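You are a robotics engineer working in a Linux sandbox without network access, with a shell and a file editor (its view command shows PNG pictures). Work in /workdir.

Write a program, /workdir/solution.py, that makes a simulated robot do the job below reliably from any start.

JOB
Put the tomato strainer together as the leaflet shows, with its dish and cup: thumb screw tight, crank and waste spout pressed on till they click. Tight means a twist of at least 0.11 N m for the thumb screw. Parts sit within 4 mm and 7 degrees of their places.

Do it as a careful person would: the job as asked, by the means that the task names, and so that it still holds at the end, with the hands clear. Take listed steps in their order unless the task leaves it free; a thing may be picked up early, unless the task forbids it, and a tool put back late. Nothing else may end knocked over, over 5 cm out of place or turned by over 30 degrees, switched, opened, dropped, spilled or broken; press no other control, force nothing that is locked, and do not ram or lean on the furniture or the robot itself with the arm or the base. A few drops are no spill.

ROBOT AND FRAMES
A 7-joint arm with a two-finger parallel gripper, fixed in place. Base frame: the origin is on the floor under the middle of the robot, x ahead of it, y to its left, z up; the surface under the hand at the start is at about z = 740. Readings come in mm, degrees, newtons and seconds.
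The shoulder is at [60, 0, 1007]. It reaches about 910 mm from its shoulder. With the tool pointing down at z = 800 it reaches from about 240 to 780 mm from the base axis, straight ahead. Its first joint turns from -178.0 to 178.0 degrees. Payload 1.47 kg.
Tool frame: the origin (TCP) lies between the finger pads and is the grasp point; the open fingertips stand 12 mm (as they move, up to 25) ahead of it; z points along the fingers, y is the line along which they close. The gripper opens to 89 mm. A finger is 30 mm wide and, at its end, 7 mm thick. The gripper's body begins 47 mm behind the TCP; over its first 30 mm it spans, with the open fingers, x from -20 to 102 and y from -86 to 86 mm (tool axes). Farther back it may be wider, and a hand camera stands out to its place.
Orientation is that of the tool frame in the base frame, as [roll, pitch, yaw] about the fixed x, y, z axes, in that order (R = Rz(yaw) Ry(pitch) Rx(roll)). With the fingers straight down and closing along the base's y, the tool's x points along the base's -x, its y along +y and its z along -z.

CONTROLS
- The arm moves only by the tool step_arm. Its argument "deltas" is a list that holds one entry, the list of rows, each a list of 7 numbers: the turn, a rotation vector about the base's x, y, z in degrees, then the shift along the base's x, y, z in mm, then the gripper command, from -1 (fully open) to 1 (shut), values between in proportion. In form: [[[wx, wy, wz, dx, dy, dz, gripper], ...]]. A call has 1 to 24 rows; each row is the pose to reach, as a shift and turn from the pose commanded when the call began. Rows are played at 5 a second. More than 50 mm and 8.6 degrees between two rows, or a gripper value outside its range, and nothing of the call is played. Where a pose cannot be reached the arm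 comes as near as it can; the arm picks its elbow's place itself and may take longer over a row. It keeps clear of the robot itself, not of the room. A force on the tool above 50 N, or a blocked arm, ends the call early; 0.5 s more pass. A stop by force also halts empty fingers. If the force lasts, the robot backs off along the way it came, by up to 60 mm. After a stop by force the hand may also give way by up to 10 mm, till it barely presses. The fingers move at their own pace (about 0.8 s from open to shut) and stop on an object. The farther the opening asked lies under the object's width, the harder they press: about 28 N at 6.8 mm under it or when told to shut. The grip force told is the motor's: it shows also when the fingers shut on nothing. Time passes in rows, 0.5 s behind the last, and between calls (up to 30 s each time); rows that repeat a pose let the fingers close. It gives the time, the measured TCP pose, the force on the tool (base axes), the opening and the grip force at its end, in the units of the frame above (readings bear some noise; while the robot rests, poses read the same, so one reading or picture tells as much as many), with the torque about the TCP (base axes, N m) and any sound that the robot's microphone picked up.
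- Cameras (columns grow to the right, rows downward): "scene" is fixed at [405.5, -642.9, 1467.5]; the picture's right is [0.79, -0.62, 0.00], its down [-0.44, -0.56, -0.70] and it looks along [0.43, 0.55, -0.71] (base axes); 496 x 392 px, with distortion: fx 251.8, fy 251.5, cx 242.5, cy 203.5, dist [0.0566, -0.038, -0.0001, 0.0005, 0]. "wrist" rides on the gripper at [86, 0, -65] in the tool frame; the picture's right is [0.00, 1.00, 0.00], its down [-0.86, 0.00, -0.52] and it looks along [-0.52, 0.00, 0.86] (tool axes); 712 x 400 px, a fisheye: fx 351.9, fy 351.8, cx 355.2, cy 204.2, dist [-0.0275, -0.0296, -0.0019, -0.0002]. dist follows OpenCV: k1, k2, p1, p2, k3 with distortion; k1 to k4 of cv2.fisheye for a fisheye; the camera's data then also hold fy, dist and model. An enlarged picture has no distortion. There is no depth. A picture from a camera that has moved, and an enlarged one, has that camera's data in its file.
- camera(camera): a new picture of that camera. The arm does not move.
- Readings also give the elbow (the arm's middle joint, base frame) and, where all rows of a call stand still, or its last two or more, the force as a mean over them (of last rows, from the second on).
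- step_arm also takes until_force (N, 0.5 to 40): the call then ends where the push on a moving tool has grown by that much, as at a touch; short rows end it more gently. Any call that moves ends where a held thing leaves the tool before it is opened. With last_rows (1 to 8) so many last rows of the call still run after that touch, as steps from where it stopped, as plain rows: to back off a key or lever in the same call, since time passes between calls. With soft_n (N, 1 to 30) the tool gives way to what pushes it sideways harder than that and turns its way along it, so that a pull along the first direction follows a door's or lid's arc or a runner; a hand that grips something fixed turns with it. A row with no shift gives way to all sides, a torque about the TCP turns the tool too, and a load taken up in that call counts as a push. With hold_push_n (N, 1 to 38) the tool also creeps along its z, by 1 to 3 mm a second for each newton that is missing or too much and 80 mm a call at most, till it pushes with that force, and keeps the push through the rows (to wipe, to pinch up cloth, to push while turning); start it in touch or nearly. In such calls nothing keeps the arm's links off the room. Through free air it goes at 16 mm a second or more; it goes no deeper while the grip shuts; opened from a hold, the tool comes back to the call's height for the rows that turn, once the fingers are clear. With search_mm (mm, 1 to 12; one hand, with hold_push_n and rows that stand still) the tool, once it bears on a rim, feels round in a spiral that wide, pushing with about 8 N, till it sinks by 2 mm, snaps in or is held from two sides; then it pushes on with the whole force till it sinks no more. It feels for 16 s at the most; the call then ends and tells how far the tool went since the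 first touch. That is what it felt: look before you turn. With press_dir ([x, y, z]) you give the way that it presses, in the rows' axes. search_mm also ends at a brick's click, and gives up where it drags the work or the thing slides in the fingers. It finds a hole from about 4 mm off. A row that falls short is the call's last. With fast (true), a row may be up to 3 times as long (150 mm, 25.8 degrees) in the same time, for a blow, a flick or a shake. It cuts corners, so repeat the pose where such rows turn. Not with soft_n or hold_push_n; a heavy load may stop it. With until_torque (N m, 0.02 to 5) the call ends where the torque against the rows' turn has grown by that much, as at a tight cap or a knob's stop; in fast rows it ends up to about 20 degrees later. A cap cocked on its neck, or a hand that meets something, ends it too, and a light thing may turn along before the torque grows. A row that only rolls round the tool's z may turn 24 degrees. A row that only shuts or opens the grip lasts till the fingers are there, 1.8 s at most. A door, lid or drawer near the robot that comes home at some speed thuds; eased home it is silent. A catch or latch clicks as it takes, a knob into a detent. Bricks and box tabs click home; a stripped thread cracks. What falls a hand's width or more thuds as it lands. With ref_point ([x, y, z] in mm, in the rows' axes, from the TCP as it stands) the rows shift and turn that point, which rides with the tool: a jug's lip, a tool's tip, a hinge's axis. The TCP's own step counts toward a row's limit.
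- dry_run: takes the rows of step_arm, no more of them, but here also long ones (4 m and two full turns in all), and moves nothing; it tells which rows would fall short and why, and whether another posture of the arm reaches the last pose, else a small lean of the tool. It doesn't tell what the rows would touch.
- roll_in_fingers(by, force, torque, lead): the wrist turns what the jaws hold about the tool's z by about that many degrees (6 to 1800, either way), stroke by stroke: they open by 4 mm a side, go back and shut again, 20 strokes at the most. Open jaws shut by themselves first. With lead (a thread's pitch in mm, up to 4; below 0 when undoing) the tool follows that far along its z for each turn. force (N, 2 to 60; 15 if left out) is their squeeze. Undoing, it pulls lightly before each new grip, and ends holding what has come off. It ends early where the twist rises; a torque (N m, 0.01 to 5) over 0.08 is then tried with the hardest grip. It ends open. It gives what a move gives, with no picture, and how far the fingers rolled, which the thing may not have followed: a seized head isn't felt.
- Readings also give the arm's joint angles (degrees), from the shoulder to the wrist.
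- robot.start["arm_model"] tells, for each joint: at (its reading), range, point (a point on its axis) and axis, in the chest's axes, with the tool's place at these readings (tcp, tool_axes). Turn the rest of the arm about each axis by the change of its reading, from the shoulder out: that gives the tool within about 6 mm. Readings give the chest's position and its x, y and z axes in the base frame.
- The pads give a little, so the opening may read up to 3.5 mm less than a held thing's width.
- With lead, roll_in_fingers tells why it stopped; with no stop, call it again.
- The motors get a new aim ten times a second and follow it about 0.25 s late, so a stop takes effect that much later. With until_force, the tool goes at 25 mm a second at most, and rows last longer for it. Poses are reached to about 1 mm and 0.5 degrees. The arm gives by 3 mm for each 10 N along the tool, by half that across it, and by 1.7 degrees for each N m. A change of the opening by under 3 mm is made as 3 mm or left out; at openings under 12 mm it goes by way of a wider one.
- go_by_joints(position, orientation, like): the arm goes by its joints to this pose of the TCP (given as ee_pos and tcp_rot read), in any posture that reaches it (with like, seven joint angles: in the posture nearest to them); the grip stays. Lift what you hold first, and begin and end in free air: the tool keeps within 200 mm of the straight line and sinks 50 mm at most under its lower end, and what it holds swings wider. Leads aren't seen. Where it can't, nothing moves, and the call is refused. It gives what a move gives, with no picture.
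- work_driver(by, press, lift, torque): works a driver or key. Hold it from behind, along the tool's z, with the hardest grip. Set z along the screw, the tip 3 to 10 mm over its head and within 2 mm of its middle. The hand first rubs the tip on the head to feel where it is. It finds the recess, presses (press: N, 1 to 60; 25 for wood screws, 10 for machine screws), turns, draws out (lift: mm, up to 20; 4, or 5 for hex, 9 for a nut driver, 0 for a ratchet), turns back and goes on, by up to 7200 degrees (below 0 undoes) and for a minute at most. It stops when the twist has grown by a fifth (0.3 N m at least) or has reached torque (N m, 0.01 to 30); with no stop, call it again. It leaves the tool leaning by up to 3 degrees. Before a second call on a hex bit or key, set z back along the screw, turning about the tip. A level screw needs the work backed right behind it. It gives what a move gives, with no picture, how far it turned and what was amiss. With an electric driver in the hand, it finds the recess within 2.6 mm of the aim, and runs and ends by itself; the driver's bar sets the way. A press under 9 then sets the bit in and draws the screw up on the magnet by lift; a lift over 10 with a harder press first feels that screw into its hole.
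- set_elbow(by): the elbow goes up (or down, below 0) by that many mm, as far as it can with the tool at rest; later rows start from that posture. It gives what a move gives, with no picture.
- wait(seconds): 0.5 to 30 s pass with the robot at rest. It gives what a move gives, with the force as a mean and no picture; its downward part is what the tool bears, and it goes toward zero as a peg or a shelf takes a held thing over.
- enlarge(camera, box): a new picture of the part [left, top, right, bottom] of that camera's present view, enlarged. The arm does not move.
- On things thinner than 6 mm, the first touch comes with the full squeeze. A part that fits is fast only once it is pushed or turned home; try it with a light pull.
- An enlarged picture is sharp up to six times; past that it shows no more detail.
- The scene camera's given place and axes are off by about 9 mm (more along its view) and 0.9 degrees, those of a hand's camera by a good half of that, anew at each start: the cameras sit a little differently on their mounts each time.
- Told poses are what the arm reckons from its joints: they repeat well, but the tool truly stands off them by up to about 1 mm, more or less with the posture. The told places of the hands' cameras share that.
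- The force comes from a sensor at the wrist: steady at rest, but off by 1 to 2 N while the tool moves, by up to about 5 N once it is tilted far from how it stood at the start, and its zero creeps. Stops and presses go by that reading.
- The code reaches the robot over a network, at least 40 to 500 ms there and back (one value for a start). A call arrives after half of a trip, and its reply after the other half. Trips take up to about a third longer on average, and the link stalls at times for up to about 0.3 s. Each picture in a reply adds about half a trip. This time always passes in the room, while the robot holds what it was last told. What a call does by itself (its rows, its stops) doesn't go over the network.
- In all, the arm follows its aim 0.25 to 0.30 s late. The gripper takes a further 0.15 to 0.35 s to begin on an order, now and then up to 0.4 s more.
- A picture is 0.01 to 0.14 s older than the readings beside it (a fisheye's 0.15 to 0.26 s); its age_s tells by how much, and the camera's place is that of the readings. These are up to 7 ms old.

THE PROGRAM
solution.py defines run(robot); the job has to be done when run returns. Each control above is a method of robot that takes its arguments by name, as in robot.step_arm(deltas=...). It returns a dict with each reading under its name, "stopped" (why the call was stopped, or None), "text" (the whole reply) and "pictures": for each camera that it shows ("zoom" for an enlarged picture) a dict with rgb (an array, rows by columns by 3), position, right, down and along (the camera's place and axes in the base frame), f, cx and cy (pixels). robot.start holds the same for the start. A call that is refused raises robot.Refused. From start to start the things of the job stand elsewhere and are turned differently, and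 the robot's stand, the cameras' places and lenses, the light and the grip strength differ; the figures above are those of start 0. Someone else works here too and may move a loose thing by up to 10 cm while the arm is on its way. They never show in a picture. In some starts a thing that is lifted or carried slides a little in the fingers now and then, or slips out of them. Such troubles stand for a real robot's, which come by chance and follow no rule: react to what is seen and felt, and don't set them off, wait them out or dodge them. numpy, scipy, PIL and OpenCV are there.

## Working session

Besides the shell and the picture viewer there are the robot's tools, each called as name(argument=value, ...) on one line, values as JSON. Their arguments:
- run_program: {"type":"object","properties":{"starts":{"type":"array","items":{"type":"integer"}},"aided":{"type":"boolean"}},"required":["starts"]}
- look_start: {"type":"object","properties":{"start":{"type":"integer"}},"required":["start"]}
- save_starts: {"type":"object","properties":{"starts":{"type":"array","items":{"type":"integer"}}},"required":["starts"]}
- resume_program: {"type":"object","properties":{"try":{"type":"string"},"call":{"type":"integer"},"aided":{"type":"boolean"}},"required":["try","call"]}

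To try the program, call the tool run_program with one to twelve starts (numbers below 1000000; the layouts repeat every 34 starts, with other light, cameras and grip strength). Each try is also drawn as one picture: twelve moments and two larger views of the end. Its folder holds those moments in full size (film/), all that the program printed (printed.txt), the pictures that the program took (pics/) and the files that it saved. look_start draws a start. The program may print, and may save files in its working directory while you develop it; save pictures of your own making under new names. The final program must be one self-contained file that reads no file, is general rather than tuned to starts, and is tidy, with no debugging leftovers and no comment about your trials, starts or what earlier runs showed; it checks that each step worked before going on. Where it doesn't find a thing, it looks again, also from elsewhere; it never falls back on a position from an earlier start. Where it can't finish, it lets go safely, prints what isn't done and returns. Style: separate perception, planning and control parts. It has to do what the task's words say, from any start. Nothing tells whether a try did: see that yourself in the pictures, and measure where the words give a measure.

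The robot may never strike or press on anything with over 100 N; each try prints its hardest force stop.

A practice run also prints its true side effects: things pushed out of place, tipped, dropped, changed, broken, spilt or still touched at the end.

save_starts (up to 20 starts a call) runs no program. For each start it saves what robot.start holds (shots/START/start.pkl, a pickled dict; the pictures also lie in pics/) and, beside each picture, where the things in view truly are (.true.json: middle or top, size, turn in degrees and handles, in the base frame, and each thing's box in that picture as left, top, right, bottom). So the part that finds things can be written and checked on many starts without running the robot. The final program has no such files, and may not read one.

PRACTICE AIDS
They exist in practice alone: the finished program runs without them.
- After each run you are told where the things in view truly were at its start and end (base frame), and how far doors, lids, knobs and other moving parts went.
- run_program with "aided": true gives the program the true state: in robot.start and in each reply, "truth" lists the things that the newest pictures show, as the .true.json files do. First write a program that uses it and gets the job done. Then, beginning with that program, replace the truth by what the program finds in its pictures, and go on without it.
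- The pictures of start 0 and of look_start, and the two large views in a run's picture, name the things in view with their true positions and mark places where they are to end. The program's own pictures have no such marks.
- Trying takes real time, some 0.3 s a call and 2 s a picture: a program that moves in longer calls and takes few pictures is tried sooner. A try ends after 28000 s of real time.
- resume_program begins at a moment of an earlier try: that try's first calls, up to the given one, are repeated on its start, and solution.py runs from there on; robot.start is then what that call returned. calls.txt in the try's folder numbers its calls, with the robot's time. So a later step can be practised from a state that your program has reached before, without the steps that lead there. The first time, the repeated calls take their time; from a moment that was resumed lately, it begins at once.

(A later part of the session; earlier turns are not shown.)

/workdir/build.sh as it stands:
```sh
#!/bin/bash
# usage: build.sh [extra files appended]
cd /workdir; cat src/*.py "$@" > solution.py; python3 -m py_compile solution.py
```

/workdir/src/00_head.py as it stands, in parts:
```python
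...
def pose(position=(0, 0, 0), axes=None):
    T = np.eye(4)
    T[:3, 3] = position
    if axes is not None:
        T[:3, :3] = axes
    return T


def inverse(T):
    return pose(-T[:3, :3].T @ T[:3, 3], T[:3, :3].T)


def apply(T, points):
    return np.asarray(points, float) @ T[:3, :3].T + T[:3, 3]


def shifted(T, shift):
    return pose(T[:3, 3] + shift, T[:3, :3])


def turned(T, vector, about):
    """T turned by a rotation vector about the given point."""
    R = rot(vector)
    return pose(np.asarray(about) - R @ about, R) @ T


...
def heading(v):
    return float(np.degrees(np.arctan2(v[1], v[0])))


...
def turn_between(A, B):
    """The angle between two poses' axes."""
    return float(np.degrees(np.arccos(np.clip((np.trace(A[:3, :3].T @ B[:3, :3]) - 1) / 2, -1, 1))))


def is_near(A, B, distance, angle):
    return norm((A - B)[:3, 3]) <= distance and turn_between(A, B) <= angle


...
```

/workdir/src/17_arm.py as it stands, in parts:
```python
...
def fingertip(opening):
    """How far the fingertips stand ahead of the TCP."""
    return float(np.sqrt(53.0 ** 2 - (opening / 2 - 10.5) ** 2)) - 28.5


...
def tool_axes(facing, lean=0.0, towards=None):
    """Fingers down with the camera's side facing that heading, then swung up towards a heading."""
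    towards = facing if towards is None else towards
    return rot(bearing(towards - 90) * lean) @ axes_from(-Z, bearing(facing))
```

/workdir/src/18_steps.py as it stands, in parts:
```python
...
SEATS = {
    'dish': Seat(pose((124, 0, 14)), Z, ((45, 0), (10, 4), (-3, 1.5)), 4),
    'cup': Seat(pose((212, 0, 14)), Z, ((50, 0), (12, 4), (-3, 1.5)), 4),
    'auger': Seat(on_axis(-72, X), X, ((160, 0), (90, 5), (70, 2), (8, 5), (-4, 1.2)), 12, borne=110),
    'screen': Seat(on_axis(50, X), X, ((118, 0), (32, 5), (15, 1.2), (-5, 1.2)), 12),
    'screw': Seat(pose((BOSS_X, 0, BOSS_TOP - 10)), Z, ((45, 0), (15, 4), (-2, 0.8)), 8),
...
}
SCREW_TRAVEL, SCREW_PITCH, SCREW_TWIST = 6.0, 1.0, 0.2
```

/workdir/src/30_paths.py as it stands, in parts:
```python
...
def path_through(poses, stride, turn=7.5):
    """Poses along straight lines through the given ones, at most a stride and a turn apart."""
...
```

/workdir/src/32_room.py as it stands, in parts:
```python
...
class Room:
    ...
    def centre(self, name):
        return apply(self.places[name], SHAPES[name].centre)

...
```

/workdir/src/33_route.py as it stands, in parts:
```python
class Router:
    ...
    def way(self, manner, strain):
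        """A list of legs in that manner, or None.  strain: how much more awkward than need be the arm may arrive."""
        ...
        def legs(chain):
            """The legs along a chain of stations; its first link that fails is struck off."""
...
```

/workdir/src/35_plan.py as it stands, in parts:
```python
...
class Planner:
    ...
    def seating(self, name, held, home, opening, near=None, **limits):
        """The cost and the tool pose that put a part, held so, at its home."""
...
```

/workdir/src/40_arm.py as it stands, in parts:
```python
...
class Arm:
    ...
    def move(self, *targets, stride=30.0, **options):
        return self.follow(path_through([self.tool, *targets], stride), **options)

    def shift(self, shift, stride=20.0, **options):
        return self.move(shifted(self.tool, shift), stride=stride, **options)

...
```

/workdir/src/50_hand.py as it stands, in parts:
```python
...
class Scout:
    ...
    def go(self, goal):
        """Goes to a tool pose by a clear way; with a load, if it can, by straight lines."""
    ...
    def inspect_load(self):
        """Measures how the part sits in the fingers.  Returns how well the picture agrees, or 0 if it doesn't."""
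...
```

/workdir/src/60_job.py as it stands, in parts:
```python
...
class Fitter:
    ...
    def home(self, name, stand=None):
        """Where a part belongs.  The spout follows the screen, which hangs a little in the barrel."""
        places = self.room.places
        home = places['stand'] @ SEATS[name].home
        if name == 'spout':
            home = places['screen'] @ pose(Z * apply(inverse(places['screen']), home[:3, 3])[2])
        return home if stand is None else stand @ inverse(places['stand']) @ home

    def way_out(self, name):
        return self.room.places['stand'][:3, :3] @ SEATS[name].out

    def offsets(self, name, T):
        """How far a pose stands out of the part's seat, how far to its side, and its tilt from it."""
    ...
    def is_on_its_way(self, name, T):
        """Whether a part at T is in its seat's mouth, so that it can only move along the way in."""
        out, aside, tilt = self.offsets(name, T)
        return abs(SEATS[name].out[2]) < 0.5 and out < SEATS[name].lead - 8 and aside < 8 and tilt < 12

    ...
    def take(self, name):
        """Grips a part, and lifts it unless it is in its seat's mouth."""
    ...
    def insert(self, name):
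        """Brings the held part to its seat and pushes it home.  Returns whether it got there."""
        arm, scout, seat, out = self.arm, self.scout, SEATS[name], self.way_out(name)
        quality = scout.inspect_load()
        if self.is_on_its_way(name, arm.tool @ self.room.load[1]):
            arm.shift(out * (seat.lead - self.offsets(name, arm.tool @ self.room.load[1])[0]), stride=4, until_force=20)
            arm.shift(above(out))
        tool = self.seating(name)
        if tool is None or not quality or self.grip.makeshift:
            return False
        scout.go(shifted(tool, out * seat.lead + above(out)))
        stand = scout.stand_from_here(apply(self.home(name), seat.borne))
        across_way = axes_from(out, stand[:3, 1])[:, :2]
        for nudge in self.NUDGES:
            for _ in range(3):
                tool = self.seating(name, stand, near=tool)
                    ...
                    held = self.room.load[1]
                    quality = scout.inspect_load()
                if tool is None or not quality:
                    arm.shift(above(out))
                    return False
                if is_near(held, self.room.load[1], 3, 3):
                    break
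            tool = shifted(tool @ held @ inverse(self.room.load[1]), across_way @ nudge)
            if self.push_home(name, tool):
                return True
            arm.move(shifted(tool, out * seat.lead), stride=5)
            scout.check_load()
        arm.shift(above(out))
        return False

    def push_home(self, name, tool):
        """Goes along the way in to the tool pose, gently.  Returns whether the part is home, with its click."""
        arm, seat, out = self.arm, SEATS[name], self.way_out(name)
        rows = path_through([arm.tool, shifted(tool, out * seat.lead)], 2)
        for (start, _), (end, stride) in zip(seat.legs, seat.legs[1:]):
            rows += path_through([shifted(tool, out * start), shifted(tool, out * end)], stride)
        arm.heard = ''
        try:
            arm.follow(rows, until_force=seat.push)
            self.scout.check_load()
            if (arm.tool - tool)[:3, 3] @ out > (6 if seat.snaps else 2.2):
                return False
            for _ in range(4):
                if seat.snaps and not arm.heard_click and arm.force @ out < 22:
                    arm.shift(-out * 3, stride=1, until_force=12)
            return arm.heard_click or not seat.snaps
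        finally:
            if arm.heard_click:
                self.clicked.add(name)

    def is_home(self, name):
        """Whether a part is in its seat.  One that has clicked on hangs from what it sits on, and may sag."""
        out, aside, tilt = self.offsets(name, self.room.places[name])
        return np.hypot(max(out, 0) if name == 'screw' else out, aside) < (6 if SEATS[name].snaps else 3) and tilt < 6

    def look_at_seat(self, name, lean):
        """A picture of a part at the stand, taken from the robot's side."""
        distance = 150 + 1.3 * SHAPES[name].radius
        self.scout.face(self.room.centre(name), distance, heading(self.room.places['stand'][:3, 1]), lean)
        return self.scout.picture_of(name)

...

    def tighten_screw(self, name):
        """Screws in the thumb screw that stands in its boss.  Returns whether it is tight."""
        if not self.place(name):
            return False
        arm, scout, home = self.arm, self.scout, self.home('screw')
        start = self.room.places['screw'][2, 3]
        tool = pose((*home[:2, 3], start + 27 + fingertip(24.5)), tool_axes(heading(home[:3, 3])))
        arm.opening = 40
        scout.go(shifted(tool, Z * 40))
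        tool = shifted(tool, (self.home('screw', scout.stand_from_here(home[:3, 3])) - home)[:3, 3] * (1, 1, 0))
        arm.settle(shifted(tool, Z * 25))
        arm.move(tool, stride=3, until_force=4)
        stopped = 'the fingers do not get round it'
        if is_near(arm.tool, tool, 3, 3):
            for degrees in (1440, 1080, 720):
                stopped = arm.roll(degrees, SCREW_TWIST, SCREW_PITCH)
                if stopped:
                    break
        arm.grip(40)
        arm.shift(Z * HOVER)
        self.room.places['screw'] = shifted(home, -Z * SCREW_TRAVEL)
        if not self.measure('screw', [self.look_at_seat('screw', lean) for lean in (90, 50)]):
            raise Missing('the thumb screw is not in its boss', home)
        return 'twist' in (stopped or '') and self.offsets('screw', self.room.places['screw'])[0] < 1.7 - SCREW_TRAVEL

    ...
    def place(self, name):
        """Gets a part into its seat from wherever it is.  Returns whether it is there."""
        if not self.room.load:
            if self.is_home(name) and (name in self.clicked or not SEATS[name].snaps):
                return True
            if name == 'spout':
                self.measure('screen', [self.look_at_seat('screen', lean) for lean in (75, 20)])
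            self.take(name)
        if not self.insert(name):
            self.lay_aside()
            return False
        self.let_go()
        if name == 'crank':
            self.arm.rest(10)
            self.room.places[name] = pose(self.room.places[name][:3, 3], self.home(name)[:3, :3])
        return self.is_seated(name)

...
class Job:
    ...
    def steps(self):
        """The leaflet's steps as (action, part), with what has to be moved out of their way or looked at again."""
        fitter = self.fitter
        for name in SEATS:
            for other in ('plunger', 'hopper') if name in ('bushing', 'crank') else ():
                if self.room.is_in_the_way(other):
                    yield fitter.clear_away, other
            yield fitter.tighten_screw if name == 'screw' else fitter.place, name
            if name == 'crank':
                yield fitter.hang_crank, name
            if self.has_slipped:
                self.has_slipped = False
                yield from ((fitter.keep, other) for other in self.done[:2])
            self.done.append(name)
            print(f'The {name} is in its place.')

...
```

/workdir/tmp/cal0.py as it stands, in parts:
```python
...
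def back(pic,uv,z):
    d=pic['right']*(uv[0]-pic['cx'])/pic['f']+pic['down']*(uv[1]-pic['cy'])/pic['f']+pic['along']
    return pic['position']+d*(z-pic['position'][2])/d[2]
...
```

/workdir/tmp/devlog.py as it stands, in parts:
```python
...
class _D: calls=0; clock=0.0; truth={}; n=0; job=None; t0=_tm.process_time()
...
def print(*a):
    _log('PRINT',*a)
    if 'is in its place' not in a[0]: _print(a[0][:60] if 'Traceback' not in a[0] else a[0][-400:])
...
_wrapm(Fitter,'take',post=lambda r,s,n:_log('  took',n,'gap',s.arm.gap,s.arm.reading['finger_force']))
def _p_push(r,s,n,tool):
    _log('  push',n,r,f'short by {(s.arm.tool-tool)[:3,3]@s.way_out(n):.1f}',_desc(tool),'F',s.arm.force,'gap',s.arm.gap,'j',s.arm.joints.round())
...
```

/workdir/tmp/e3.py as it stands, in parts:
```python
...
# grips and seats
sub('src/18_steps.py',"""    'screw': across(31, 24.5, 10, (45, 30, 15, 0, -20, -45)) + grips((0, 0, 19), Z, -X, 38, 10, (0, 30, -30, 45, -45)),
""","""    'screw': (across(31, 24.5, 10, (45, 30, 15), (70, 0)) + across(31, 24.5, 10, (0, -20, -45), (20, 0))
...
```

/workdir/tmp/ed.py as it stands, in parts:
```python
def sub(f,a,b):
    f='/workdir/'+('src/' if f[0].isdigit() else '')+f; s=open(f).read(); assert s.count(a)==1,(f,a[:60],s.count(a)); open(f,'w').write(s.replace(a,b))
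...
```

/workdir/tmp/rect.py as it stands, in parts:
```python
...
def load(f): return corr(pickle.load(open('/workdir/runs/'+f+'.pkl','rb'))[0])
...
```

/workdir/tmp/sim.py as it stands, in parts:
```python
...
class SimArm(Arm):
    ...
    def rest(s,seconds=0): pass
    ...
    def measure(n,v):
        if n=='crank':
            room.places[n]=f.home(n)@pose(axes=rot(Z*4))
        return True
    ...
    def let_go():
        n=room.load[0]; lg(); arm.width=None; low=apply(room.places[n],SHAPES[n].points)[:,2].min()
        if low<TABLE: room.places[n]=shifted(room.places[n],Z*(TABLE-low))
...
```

```bash
cd /workdir && cp -r src src_bak26 && cat tmp/ed.py
cd tmp && python3 - <<'E'
from ed import *
sub('60_job', '''        quality = scout.inspect_load()
        if self.is_on_its_way(name, arm.tool @ self.room.load[1]):
            arm.shift(''', '''        quality = scout.inspect_load()
        if self.is_on_its_way(name, arm.tool @ self.room.load[1]):
            if self.push_on(name):
                return True
            arm.shift(''')
sub('60_job', '''            if self.push_home(name, tool):
                return True
            arm.move(shifted(tool, out * seat.lead), stride=5)''', '''            if self.push_home(name, tool, seat.lead):
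                return True
            arm.move(shifted(tool, out * seat.lead), stride=5)''')
sub('60_job', '''    def push_home(self, name, tool):
        """Goes along the way in to the tool pose, gently.  Returns whether the part is home, with its click."""
        arm, seat, out = self.arm, SEATS[name], self.way_out(name)
        rows = path_through([arm.tool, shifted(tool, out * seat.lead)], 2)
        for (start, _), (end, stride) in zip(seat.legs, seat.legs[1:]):
            rows += path_through([shifted(tool, out * start), shifted(tool, out * end)], stride)
''', '''    def push_on(self, name, turn=0.0):
        """Pushes a held part that is on its way in home from where it is, turned about that way."""
        tool = self.seating(name, near=self.arm.tool)
        if tool is None or not is_near(pose(axes=tool[:3, :3]), pose(axes=self.arm.tool[:3, :3]), 0, 20):
            return False
        lead = max(self.offsets(name, self.arm.tool @ self.room.load[1])[0], 2)
        return self.push_home(name, turned(tool, self.way_out(name) * turn, self.home(name)[:3, 3]), lead)

    def push_home(self, name, tool, lead):
        """Goes the last lead mm to the tool pose, gently.  Returns whether the part is home, with its click."""
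        arm, seat, out = self.arm, SEATS[name], self.way_out(name)
        rows = path_through([arm.tool, shifted(tool, out * lead)], 2, 2)
        for end, stride in seat.legs[1:]:
            if end < lead:
                rows += path_through([rows[-1], shifted(tool, out * end)], stride)
''')
sub('60_job', '''    def tighten_screw(self, name):''', '''    def droop(self):
        return self.offsets('screen', self.room.places['screen'])[2]

    def measure_screen(self):
        self.measure('screen', [self.look_at_seat('screen', lean) for lean in (75, 20)])

    def set_screen(self, name):
        """Puts the screen in, and turns it till it hardly droops: only then does the thumb screw meet its groove."""
        if not self.place(name):
            return False
        if self.droop() > SCREEN_DROOP - 0.1:
            self.measure_screen()
        for _ in range(5):
            if self.droop() < SCREEN_DROOP:
                break
            self.take(name)
            self.scout.inspect_load()
            self.push_on(name, SCREEN_TURN)
            self.let_go()
            self.measure_screen()
        return self.is_home(name)

    def tighten_screw(self, name):''')
sub('60_job', '''                self.measure('screen', [self.look_at_seat('screen', lean) for lean in (75, 20)])
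            self.take''', '''                self.measure_screen()
            self.take''')
sub('18_steps', '''SCREW_TRAVEL, SCREW_PITCH, SCREW_TWIST = 6.0, 1.0, 0.2
''', '''SCREW_TRAVEL, SCREW_PITCH, SCREW_TWIST = 6.0, 1.0, 0.2
SCREEN_DROOP, SCREEN_TURN = 2.5, 12.0
''')
sub('60_job', '''            yield fitter.tighten_screw if name == 'screw' else fitter.place, name''', '''            yield {'screen': fitter.set_screen, 'screw': fitter.tighten_screw}.get(name, fitter.place), name''')
E
cat ../src/30_paths.py; sed -i 's/def _p_push(r,s,n,tool):/def _p_push(r,s,n,tool,lead):/' devlog.py; cat drop.py
```

```text
def sub(f,a,b):
    f='/workdir/'+('src/' if f[0].isdigit() else '')+f; s=open(f).read(); assert s.count(a)==1,(f,a[:60],s.count(a)); open(f,'w').write(s.replace(a,b))
def between(f,a,b,new):
    f='/workdir/'+('src/' if f[0].isdigit() else '')+f; s=open(f).read(); i=s.index(a); j=s.index(b,i+1) if b else len(s); open(f,'w').write(s[:i]+new+s[j:])
# =============================================================================
# Planning: paths
# =============================================================================

def lean_and_facing(T):
    """A tool pose's swing away from straight down, and its facing, counted so that the last joint can follow."""
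    lean = shortest_turn(-Z, T[:3, 2])
    outward = heading(T[:3, 3] - WRIST_TO_TCP[2] * T[:3, 2] - SHOULDER)
    return lean, outward + wrapped(heading(rot(-lean) @ T[:3, 0]) - outward)


AS_LENGTH = np.array([1, 1, 1, 4, 4, 4])


def coordinates(T):
    """A tool pose's position, lean and facing."""
    lean, facing = lean_and_facing(T)
    return np.r_[T[:3, 3], lean[:2], facing]


def path_through(poses, stride, turn=7.5):
    """Poses along straight lines through the given ones, at most a stride and a turn apart."""
    path = []
    for a, b in zip(poses, poses[1:]):
        (lean_a, facing_a), (lean_b, facing_b) = lean_and_facing(a), lean_and_facing(b)
        if abs(wrapped(facing_b - facing_a)) < 20:
            facing_b = facing_a + wrapped(facing_b - facing_a)
        sweep = np.hypot(norm(lean_b - lean_a), facing_b - facing_a) * 1.1
        count = int(max(norm(b[:3, 3] - a[:3, 3]) / stride, sweep / turn)) + 1
        for t in np.arange(1, count + 1) / count:
            path.append(pose(a[:3, 3] + t * (b[:3, 3] - a[:3, 3]),
                             rot(lean_a + t * (lean_b - lean_a)) @ tool_axes(facing_a + t * (facing_b - facing_a))))
    return path


def evenly(start, end):
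    """Joint angles from the one set to the other, in steps that move the tool little."""
    return np.linspace(start, end, int(np.abs((end - start) * (3, 3, 2, 2, 1, 1, 0.7)).max() / 7) + 3)


def breaks_in(points):
    """Where to cut a bent way, so that no piece strays far from a straight line or sags under its ends."""
    aside = np.linalg.norm(points[:, None] - np.linspace(points[0], points[-1], 20), axis=2).min(1).max()
    if aside < 120 and points[:, 2].min() > points[[0, -1], 2].min() - 25:
        return [len(points) - 1]
    half = len(points) // 2
    return breaks_in(points[:half + 1]) + [half + i for i in breaks_in(points[half:])]


def coarse_first(steps):
    return steps[4::8] + steps[::8] + steps[2::4] + steps[1::2]


def cheapest_chain(costs):
    """The stations from the first to the second by the cheapest links; empty if they aren't linked."""
    before, chain = dijkstra(costs, indices=0, return_predecessors=True)[1], [1]
    while chain[0] > 0:
        chain.insert(0, int(before[chain[0]]))
    return tuple(chain) if chain[0] == 0 else ()



# ---------------------------------------------------------------- dev: emulated drops
DROP=globals().get('DROP') or tuple(SEATS); DROP_SEED=globals().get('DROP_SEED',0); DROP_P=globals().get('DROP_P',1.0)
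class _X: rng=None; plan={}; rows=0; busy=False
_follow=Arm.follow
def _dfollow(s,poses,**k):
    job=_D.job; load=job.room.load
    if _X.rng is None:
        _X.rng=np.random.default_rng(int(s.robot.start['joint angles'][0]*10+s.robot.start['ee_pos'][0]*10+1e5)+DROP_SEED)
        _X.plan={n:int(_X.rng.uniform(2,42)) for n in DROP if _X.rng.uniform()<DROP_P}
    if load and load[0] in _X.plan and not _X.busy and s.opening<job.fitter.grip.width:
        n=load[0]
        if _X.plan[n]>len(poses): _X.plan[n]-=len(poses)
        else:
            cut=_X.plan.pop(n); r=_follow(s,poses[:cut],**k)
            if r: return r
            _X.busy=True; op=s.opening; T=s.tool@load[1]
            _log(f'DROP {n} at {apply(T,SHAPES[n].centre).round()} h{apply(T,SHAPES[n].points)[:,2].min()-TABLE:.0f} out {job.fitter.offsets(n,T)[0]:.0f} aside {job.fitter.offsets(n,T)[1]:.0f}')
            s.grip(s.gap+9); s.rest(0.5); s.grip(op); _X.busy=False
            return 'the held thing left the tool' if not s.is_holding else _follow(s,poses[cut:],**k)
    return _follow(s,poses,**k)
Arm.follow=_dfollow
_persist=Job.persist
def _dpersist(s,action,n):
    ok=_persist(s,action,n)
    if not ok:
        print(f'FAILED {n}')
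        if s.room.load:
            s.arm.grip(s.arm.gap+15); s.room.load=None; s.arm.shift(Z*60)
        if n in('auger','screen'): return False
    return True
Job.persist=_dpersist
_print2=print
def print(*a):
    if a[0].startswith('Trying again') : _log('PRINT',*a)
    else: _print2(*a)Traceback (most recent call last):
  File "<stdin>", line 2, in <module>
  File "/workdir/tmp/ed.py", line 2, in sub
    f='/workdir/'+('src/' if f[0].isdigit() else '')+f; s=open(f).read(); assert s.count(a)==1,(f,a[:60],s.count(a)); open(f,'w').write(s.replace(a,b))
                                                          ~~~~^^^
FileNotFoundError: [Errno 2] No such file or directory: '/workdir/src/60_job'
```

```bash
cd /workdir/tmp && cat > ed.py <<'E'
def _p(f): return '/workdir/'+('src/' if f[0].isdigit() else '')+f+('' if '.' in f else '.py')
def sub(f,a,b):
    f=_p(f); s=open(f).read(); assert s.count(a)==1,(f,a[:60],s.count(a)); open(f,'w').write(s.replace(a,b))
def between(f,a,b,new):
    f=_p(f); s=open(f).read(); i=s.index(a); j=s.index(b,i+1) if b else len(s); open(f,'w').write(s[:i]+new+s[j:])
E
python3 - <<'E'
from ed import *
sub('60_job', '''        quality = scout.inspect_load()
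        if self.is_on_its_way(name, arm.tool @ self.room.load[1]):
            arm.shift(''', '''        quality = scout.inspect_load()
        if self.is_on_its_way(name, arm.tool @ self.room.load[1]):
            if self.push_on(name):
                return True
            arm.shift(''')
sub('60_job', '''            if self.push_home(name, tool):
                return True
            arm.move(shifted(tool, out * seat.lead), stride=5)''', '''            if self.push_home(name, tool, seat.lead):
                return True
            arm.move(shifted(tool, out * seat.lead), stride=5)''')
sub('60_job', '''    def push_home(self, name, tool):
        """Goes along the way in to the tool pose, gently.  Returns whether the part is home, with its click."""
        arm, seat, out = self.arm, SEATS[name], self.way_out(name)
        rows = path_through([arm.tool, shifted(tool, out * seat.lead)], 2)
        for (start, _), (end, stride) in zip(seat.legs, seat.legs[1:]):
            rows += path_through([shifted(tool, out * start), shifted(tool, out * end)], stride)
''', '''    def push_on(self, name, turn=0.0):
        """Pushes a held part that is on its way in home from where it is, turned about that way."""
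        tool = self.seating(name, near=self.arm.tool)
        if tool is None or turn_between(tool, self.arm.tool) > 20:
            return False
        lead = max(self.offsets(name, self.arm.tool @ self.room.load[1])[0], 2)
        return self.push_home(name, turned(tool, self.way_out(name) * turn, self.home(name)[:3, 3]), lead)

    def push_home(self, name, tool, lead):
        """Goes the last lead mm to the tool pose, gently.  Returns whether the part is home, with its click."""
        arm, seat, out = self.arm, SEATS[name], self.way_out(name)
        rows = path_through([arm.tool, shifted(tool, out * lead)], 2, 2)
        for end, stride in seat.legs[1:]:
            if end < lead:
                rows += path_through([rows[-1], shifted(tool, out * end)], stride)
''')
sub('60_job', '''    def tighten_screw(self, name):''', '''    def droop(self):
        return self.offsets('screen', self.room.places['screen'])[2]

    def measure_screen(self):
        self.measure('screen', [self.look_at_seat('screen', lean) for lean in (75, 20)])

    def set_screen(self, name):
        """Puts the screen in, and turns it till it hardly droops: only then does the thumb screw meet its groove."""
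        if not self.place(name):
            return False
        if self.droop() > SCREEN_DROOP - 0.1:
            self.measure_screen()
        for _ in range(5):
            if self.droop() < SCREEN_DROOP:
                break
            self.take(name)
            self.scout.inspect_load()
            self.push_on(name, SCREEN_TURN)
            self.let_go()
            self.measure_screen()
        return self.is_home(name)

    def tighten_screw(self, name):''')
sub('60_job', '''                self.measure('screen', [self.look_at_seat('screen', lean) for lean in (75, 20)])
            self.take''', '''                self.measure_screen()
            self.take''')
sub('18_steps', '''SCREW_TRAVEL, SCREW_PITCH, SCREW_TWIST = 6.0, 1.0, 0.2
''', '''SCREW_TRAVEL, SCREW_PITCH, SCREW_TWIST = 6.0, 1.0, 0.2
SCREEN_DROOP, SCREEN_TURN = 2.5, 12.0
''')
sub('60_job', '''            yield fitter.tighten_screw if name == 'screw' else fitter.place, name''', '''            yield {'screen': fitter.set_screen, 'screw': fitter.tighten_screw}.get(name, fitter.place), name''')
E
cd ..; python3 - <<'E'
import pickle
for s,c in ((4,'s0277_dish'),(6,None),(0,None)):
    import glob; print(sorted(f.split('/')[-1] for f in glob.glob(f'runs/031_start{s}/*.state'))[:14])
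print(pickle.load(open('runs/031_start4/s0277_dish.state','rb'))['done'])
E
echo "RESUME='031_start4/s0277_dish.state'; STOP_AFTER='spout'" > tmp/cfg.py; ./build.sh tmp/cfg.py tmp/devlog.py
```

```text
['s0028_dish.state', 's0062_cup.state', 's0128_dish.state', 's0136_auger.state', 's0210_dish.state', 's0214_cup.state', 's0216_screen.state', 's0277_dish.state', 's0282_cup.state', 's0287_screw.state', 's0343_dish.state', 's0345_cup.state', 's0347_bushing.state', 's0486_dish.state']
['s0027_dish.state', 's0083_cup.state', 's0169_dish.state', 's0171_auger.state', 's0233_dish.state', 's0235_cup.state', 's0239_screen.state', 's0301_dish.state', 's0306_cup.state', 's0311_screw.state', 's0411_dish.state', 's0416_cup.state', 's0418_hopper.state', 's0466_bushing.state']
['s0029_dish.state', 's0101_cup.state', 's0149_auger.state', 's0210_dish.state', 's0215_cup.state', 's0217_screen.state', 's0290_dish.state', 's0292_cup.state', 's0296_screw.state', 's0365_plunger.state', 's0410_bushing.state', 's0728_dish.state', 's0730_cup.state', 's0732_crank.state']
['dish', 'cup', 'auger']
```

resume_program(try="031_start4", call=277, aided=true)

```text
start 4: the program ran to its end; ended at 1031 s after 162 calls; force stops 0; side effects: none; picture: runs/035_start4/film.png
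truly, at the start (base frame, mm): pulp dish middle [590.0, -169.0, 761.0], turned 41.0 degrees; skins cup middle [770.0, 188.0, 766.0], turned -144.0 degrees; strainer auger middle [453.0, 62.0, 787.0], turned -89.0 degrees; strainer screen middle [458.0, -152.0, 786.0], turned -89.0 degrees; shaft bushing middle [450.0, 220.0, 786.0], turned -89.0 degrees; strainer hopper middle [752.0, 476.0, 784.0], turned -121.0 degrees; strainer plunger middle [451.0, 639.0, 804.0], turned -140.0 degrees; thumb screw middle [583.0, 385.0, 752.0], turned 13.0 degrees; strainer crank middle [463.0, 337.0, 751.0], turned 166.0 degrees; waste spout middle [461.0, -277.0, 786.0], turned -115.0 degrees; drying rest middle [456.0, -34.0, 763.0], turned -89.0 degrees
truly, at the end (base frame, mm): pulp dish middle [620.0, 96.0, 775.0], turned 90.0 degrees; skins cup middle [619.0, 8.0, 780.0], turned -102.0 degrees; strainer screen middle [621.0, 114.0, 843.0], turned 161.0 degrees; shaft bushing middle [620.0, 262.0, 844.0], turned 13.0 degrees; strainer hopper middle [752.0, 476.0, 784.0], turned -121.0 degrees; strainer plunger middle [451.0, 639.0, 804.0], turned -140.0 degrees; thumb screw middle [620.0, 157.0, 888.0], turned -75.0 degrees; strainer crank middle [620.0, 309.0, 810.0], turned -180.0 degrees; waste spout middle [621.0, 46.0, 841.0], turned 112.0 degrees; drying rest middle [456.0, -34.0, 763.0], turned -89.0 degrees; tomato strainer leaflet middle [880.0, -187.0, 873.0], turned -75.0 degrees
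```

```bash
cd /workdir && grep -E "STEP|seated|push|heard|PRINT|force" runs/035_start4/log.txt | sed -E 's/ j \[.*//; s/err .*\(true/(/; s/ +/ /g' | cut -c1-150
```

```text
[277 0s] PRINT The dish is in its place.
[277 0s] PRINT The cup is in its place.
[277 0s] PRINT The auger is in its place.
[277 0s] STEP set_screen screen cpu 0
[285 600s] seated screen q=0.89 offsets [2. 0.4 3.8] in stand [ 52. -0.2 105.4] ( [620.0, 113.0, 842.0] 167.0/94)
[295 618s] SHORT [617. 112. 859.] lean 12>-0 face -91 got [617. 107. 859.] lean 12>-2 face -91 [ 18. 19. -6. 116. -1. 34. 104.] clock: 618.4 ee_pos: [
[295 618s] push screen True short by -0.2 [617. 107. 859.] lean 12>-0 face -91 F [-0.5 -6.5 -0.3] gap 36.9
[297 622s] SHORT [617. 107. 919.] lean 12>-2 face -91 got [617. 112. 919.] lean 12>-2 face -91 [ 18. 14. -6. 112. -2. 43. 104.] clock: 622.4 ee_pos: [
[304 635s] seated screen q=0.85 offsets [1. 0.1 2.2] in stand [ 51. 0.1 105.4] ( [620.0, 114.0, 843.0] 142.0/92)
[304 635s] PRINT The screen is in its place.
[304 635s] STEP g screw cpu 2
[325 680s] push screw True short by -0.3 [625. 139. 907.] lean 68>105 face -75 F [-4.1 -1.1 2.5] gap 24.9
[329 685s] seated screw q=0.84 offsets [-0.4 0.5 0.3] in stand [ 62.5 -0.3 134.4] ( [620.0, 157.0, 894.0] -75.0/0)
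[348 866s] seated screw q=0.85 offsets [-6.2 0.1 0.3] in stand [ 63. -0.1 128.6] ( [620.0, 157.0, 888.0] -75.0/0)
[348 866s] PRINT The screw is in its place.
[348 866s] STEP place bushing cpu 10
[367 901s] push bushing True short by 0.3 [620. 278. 865.] lean 0>-163 face 90 F [ 3.5 4.8 -2.1] gap 32.1
[369 905s] SHORT [620. 278. 926.] lean 0>90 face 90 got [620. 274. 926.] lean 0>90 face 90 [ 28. 32. -3. 80. 2. 68. -66.] clock: 904.8 ee_pos: [620.3,
[371 906s] seated bushing q=0.90 offsets [1. 0.9 2.8] in stand [-32. 0.1 104.6] ( [620.0, 262.0, 844.0] 50.0/93)
[371 906s] PRINT The bushing is in its place.
[371 906s] STEP place crank cpu 12
[390 938s] step_arm None ['heard: snap'] F [ 0.3 3.1 -2.3] gap 6.9
[391 939s] push crank True short by -0.7 [650. 294. 871.] lean 15>-4 face 0 F [ 1.7 5.9 -3.2] gap 6.9
[393 943s] SHORT [650. 293. 931.] lean 15>-2 face 0 got [651. 287. 931.] lean 15>-6 face 1 [35. 30. -9. 87. -5. 52. 30.] clock: 942.6 ee_pos: [651.1, 
[396 954s] seated crank q=0.98 offsets [0.5 0.8 0.1] in stand [-53.5 -0.1 104. ] ( [628.0, 309.0, 811.0] 180.0/90)
[396 954s] STEP g crank cpu 13
[407 977s] seated crank q=0.91 offsets [0.1 0.6 0.2] in stand [-53.1 0. 104.2] ( [621.0, 309.0, 810.0] 175.0/90)
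[407 977s] PRINT The crank is in its place.
[407 977s] STEP place spout cpu 14
[416 990s] seated screen q=0.83 offsets [1.4 0.4 1.3] in stand [ 51.4 0.2 104.8] ( [620.0, 113.0, 844.0] 169.0/91)
[435 1025s] step_arm None ['heard: snap'] F [-1. -6.3 -0.1] gap 35.7
[435 1025s] SHORT [622. 46. 859.] lean 1>90 face -90 got [622. 42. 859.] lean 1>98 face -90 [ 11. 24. -8. 103. 5. 53. 90.] clock: 1025.1 ee_pos: [621.
[435 1025s] push spout True short by 0.1 [622. 42. 859.] lean 1>90 face -90 F [-1. -6.3 -0.1] gap 35.7
[439 1030s] seated spout q=1.00 offsets [0.2 1.4 0.8] in stand [149.2 1. 101.7] ( [621.0, 46.0, 841.0] 112.0/92)
[439 1030s] PRINT The spout is in its place.
[439 1030s] STEP place hopper cpu 17
```

```bash
cd /workdir && ls shots/0 shots/0/pics; python3 -c "
import json,glob
for f in glob.glob('shots/0/pics/*scene*.true.json')+glob.glob('shots/0/*scene*.true.json'):
    d=json.load(open(f)); print(type(d), d.keys() if isinstance(d,dict) else len(d))
    for k,v in (d.items() if isinstance(d,dict) else enumerate(d)):
        print(k, json.dumps(v)[:700])
"; for d in runs/029_start1[3-9] runs/028_start{3,11,12}; do grep -E "seated spout" $d/log.txt | sed -E 's/ +/ /g' | tail -1; done
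```

```text
shots/0:
pics
start.pkl

shots/0/pics:
000_scene.json
000_scene.png
000_scene.true.json
000_wrist.json
000_wrist.png
000_wrist.true.json
<class 'dict'> dict_keys(['time_s', 'things'])
time_s 0.0
things [{"name": "pulp dish", "centre": [632.0, -317.0, 761.0], "size": [90.0, 108.0, 42.0], "yaw": -166.0, "tilt": 0, "foot_top_z": [740.0, 782.0], "box": [208, 248, 252, 292]}, {"name": "skins cup", "centre": [684.0, -179.0, 766.0], "size": [56.0, 55.0, 52.0], "yaw": 142.0, "tilt": 0, "foot_top_z": [740.0, 792.0], "box": [210, 221, 226, 242]}, {"name": "strainer auger", "centre": [466.0, 24.0, 787.0], "size": [38.0, 38.0, 227.0], "yaw": -84.0, "tilt": 90, "foot_top_z": [768.0, 806.0], "box": [115, 204, 150, 243]}, {"name": "strainer screen", "centre": [488.0, -188.0, 786.0], "size": [50.0, 50.0, 110.0], "yaw": -84.0, "tilt": 90, "foot_top_z": [761.0, 811.0], "box": [149, 245, 180, 278]}, {"name":
[308 747s] seated spout q=0.99 offsets [0.4 1.5 1.1] in stand [149.4 -0.3 102.4] err [ 0.2 -0.4 0.9] (true [570.0, 146.0, 841.0] 59.0/92)
[375 802s] seated spout q=1.00 offsets [0.1 1.8 1.2] in stand [149.1 0.5 102. ] err [ 0.6 -0.2 0.5] (true [570.0, -104.0, 841.0] 45.0/92)
[311 728s] seated spout q=0.99 offsets [0.1 1.6 1.1] in stand [149.1 -0.2 102.4] err [ 0.3 -0.1 1.1] (true [570.0, 46.0, 841.0] 132.0/92)
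[328 702s] seated spout q=0.99 offsets [0.3 1.5 0.8] in stand [149.3 1.4 102.5] err [ 0.1 -0.1 -0.2] (true [572.0, -4.0, 842.0] 99.0/92)
[278 654s] seated spout q=0.99 offsets [-0.1 2.1 1.4] in stand [148.9 0.3 102.4] err [0.4 0.2 0.7] (true [670.0, 46.0, 841.0] 144.0/92)
[259 630s] seated spout q=1.00 offsets [0.1 1.8 1.4] in stand [149.1 0.3 102.3] err [-0. -0.5 0.5] (true [571.0, 96.0, 841.0] 74.0/92)
[374 976s] seated spout q=0.99 offsets [0.1 2.6 1.2] in stand [149.1 0. 102.2] err [-0.6 -0.9 0.3] (true [571.0, 46.0, 841.0] 47.0/92)
[295 714s] seated spout q=0.99 offsets [0.3 2.2 1.4] in stand [149.4 -0.4 102.5] err [-0.6 -1.6 -0.1] (true [520.0, 46.0, 842.0] 92.0/92)
[326 718s] seated spout q=0.99 offsets [-0.1 1.1 0.8] in stand [148.9 0.9 102.6] err [-0.6 -0.1 0.2] (true [672.0, -54.0, 842.0] 79.0/92)
[324 805s] seated spout q=0.99 offsets [-0.2 2.2 1.1] in stand [148.8 0.4 102.3] err [ 0.3 0. -0.3] (true [570.0, 46.0, 842.0] 48.0/92)
```

View /workdir/runs/029_start13/film.png

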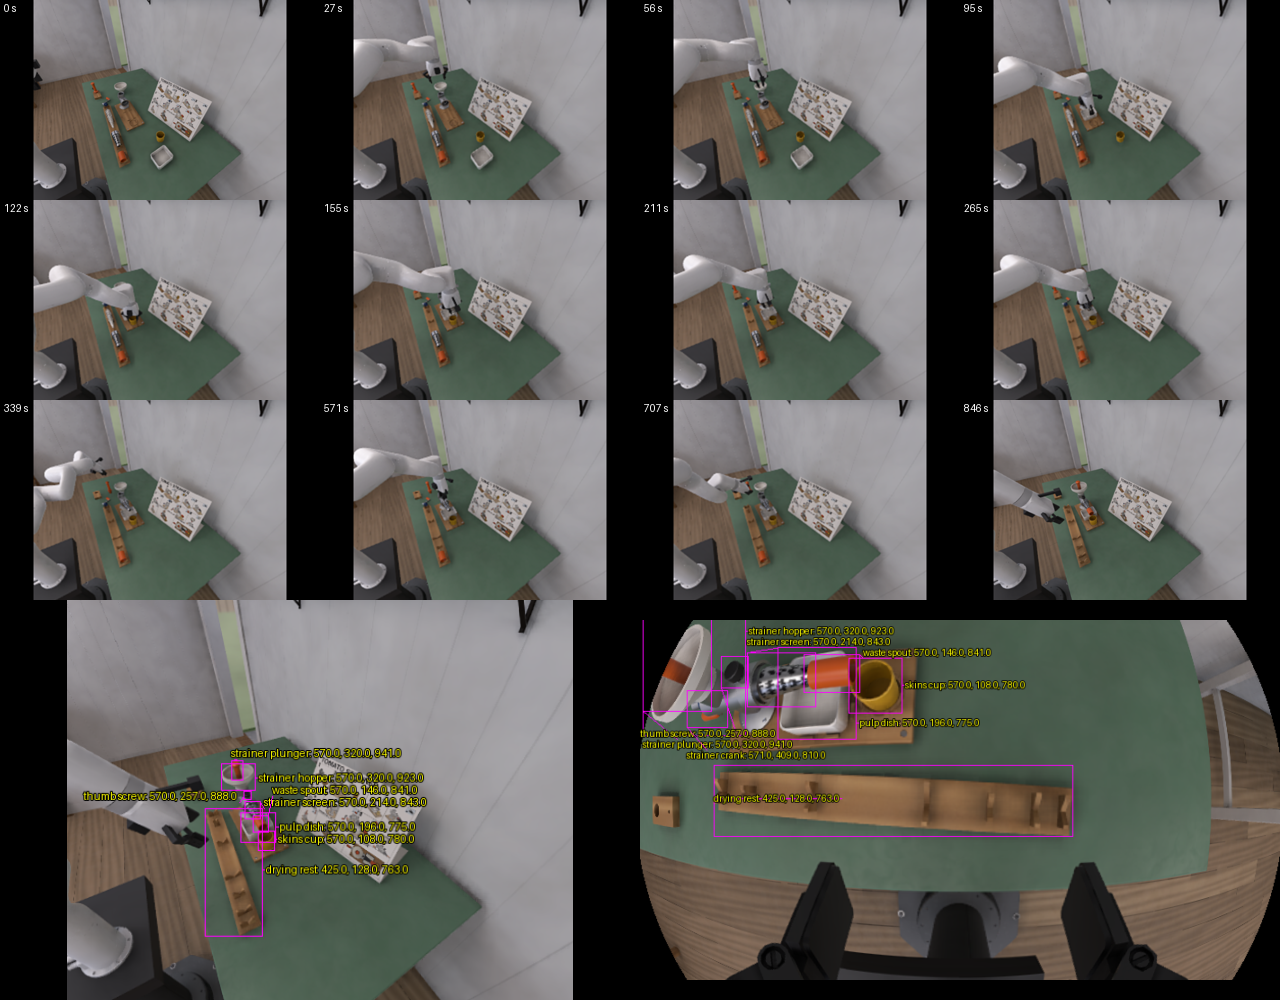

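```bash
cd /workdir && cat src/17_arm.py | sed -n 1,137p | grep -nE "^def |^[A-Z_]+ =|\"\"\"" | head -50; cat > tmp/x5.py <<'E'

def _exp(job):
    f,arm,sc,room=job.fitter,job.arm,job.scout,job.room; stand=room.places['stand']
    def look(k):
        f.measure_screen(); f.measure('spout',[f.look_at_seat('spout',l) for l in (75,20)]); o=f.offsets('screen',room.places['screen'])
        _print(f"{k}: out {o[0]:.1f} tilt {o[2]:.2f} spout {apply(inverse(stand),room.centre('spout'))-(174,0,104.8)} true {_D.truth['spout']['centre']} {_D.truth['screen']['centre']}")
    look(0)
    for F in (3,6,10):
        out=f.way_out('crank'); hub=apply(f.home('crank'),(0,0,25))
        tool=pose(hub+out*16+Z*(fingertip(0)-7),tool_axes(heading(out)))
        arm.opening=0; sc.go(shifted(tool,out*10+Z*60)); arm.move(shifted(tool,out*10),stride=6,until_force=4); a=arm.tool
        r=arm.move(shifted(tool,-out*(4+F*0.7)),stride=1,until_force=F); arm.rest(); _print(F,bool(r),f'{(arm.tool-tool)[:3,3]@out:.1f}',arm.force)
        arm.move(shifted(tool,out*10),stride=3); arm.shift(Z*60); arm.opening=80; look(F)
    arm.rest(30); arm.rest(30); look('later')
Job.work=_exp
E
echo "RESUME='035_start4/s0439_hopper.state'" > tmp/cfg.py; ./build.sh tmp/cfg.py tmp/devlog.py tmp/x5.py
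```

```text
5:SHOULDER = np.array([60.0, 0.0, 1007.0])
6:UPPER_ARM = np.array([52.5, 0.0, 293.0])
7:FOREARM = np.array([-77.5, 0.0, 342.5])
8:WRIST_TO_TCP = np.array([-76.0, 0.0, 247.0])
9:JOINT_RANGE = np.array([[-175, 175], [-116, 118], [-175, 175], [-3, 181], [-175, 175], [-95, 178], [-175, 175]])
10:FULL_OPENING = 88.8
13:def about(axis, radians):
14:    """A stack of rotations about one axis."""
18:def elbow_and_wrist(joints):
25:def arm_chain(joints):
26:    """The tool's pose, and each joint's axis with a point on it."""
36:def tool_pose(joints):
40:def followed(joints, tool):
41:    """The joint angles with which the arm goes on from those to a near tool pose; None where it can't."""
52:def postures(tool, margin=4.0):
53:    """All joint angles that reach a tool pose, one for each step of the last joint."""
81:def awkwardness(joints):
82:    """Small for a posture with the elbow up, the wrist bent but not flipped, and the joints away from their ends."""
93:def best_posture(tool):
94:    """The handiest joint angles for a tool pose, or None where it is out of reach."""
102:def fingertip(opening):
103:    """How far the fingertips stand ahead of the TCP."""
107:def hand_shape(opening):
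119:BACK_OF_HAND = Shape(Block('pale', (-38, -54, -165), (38, 54, -80), corner=25),
127:def hand_skin(opening):
132:def tool_axes(facing, lean=0.0, towards=None):
133:    """Fingers down with the camera's side facing that heading, then swung up towards a heading."""
```

resume_program(try="035_start4", call=439, aided=true)

```text
start 4: the program ran to its end; ended at 1295 s after 116 calls; force stops 0; side effects: none; picture: runs/036_start4/film.png
truly, at the start (base frame, mm): pulp dish middle [590.0, -169.0, 761.0], turned 41.0 degrees; skins cup middle [770.0, 188.0, 766.0], turned -144.0 degrees; strainer auger middle [453.0, 62.0, 787.0], turned -89.0 degrees; strainer screen middle [458.0, -152.0, 786.0], turned -89.0 degrees; shaft bushing middle [450.0, 220.0, 786.0], turned -89.0 degrees; strainer hopper middle [752.0, 476.0, 784.0], turned -121.0 degrees; strainer plunger middle [451.0, 639.0, 804.0], turned -140.0 degrees; thumb screw middle [583.0, 385.0, 752.0], turned 13.0 degrees; strainer crank middle [463.0, 337.0, 751.0], turned 166.0 degrees; waste spout middle [461.0, -277.0, 786.0], turned -115.0 degrees; drying rest middle [456.0, -34.0, 763.0], turned -89.0 degrees
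truly, at the end (base frame, mm): pulp dish middle [620.0, 96.0, 775.0], turned 90.0 degrees; skins cup middle [619.0, 8.0, 780.0], turned -102.0 degrees; strainer screen middle [620.0, 113.0, 844.0], turned 173.0 degrees; shaft bushing middle [620.0, 261.0, 844.0], turned 0.0 degrees; strainer hopper middle [752.0, 476.0, 784.0], turned -121.0 degrees; strainer plunger middle [451.0, 639.0, 804.0], turned -140.0 degrees; thumb screw middle [620.0, 157.0, 888.0], turned -75.0 degrees; strainer crank middle [621.0, 308.0, 810.0], turned 174.0 degrees; waste spout middle [620.0, 45.0, 843.0], turned 152.0 degrees; drying rest middle [456.0, -34.0, 763.0], turned -89.0 degrees
0: out 0.8 tilt 2.11 spout [ 0.   1.5 -3.7] true [621.0, 46.0, 841.0] [621.0, 114.0, 843.0]
3 True -1.8 [ 0.6  0.3 -0.5]
3: out 1.8 tilt 1.07 spout [ 0.8  0.9 -2. ] true [621.0, 45.0, 843.0] [620.0, 113.0, 844.0]
6 True -1.9 [ 0.8  0.5 -0.7]
6: out 1.8 tilt 0.96 spout [ 0.9  0.6 -2. ] true [620.0, 45.0, 843.0] [620.0, 113.0, 844.0]
10 True -1.9 [ 0.6  0.3 -0.8]
10: out 1.9 tilt 0.89 spout [ 1.1  0.5 -1.8] true [620.0, 45.0, 843.0] [620.0, 113.0, 844.0]
later: out 1.8 tilt 0.99 spout [ 0.9  0.6 -2.3] true [620.0, 45.0, 843.0] [620.0, 113.0, 844.0]
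Not done: dish, cup, auger, screen, screw, bushing, crank, s
```

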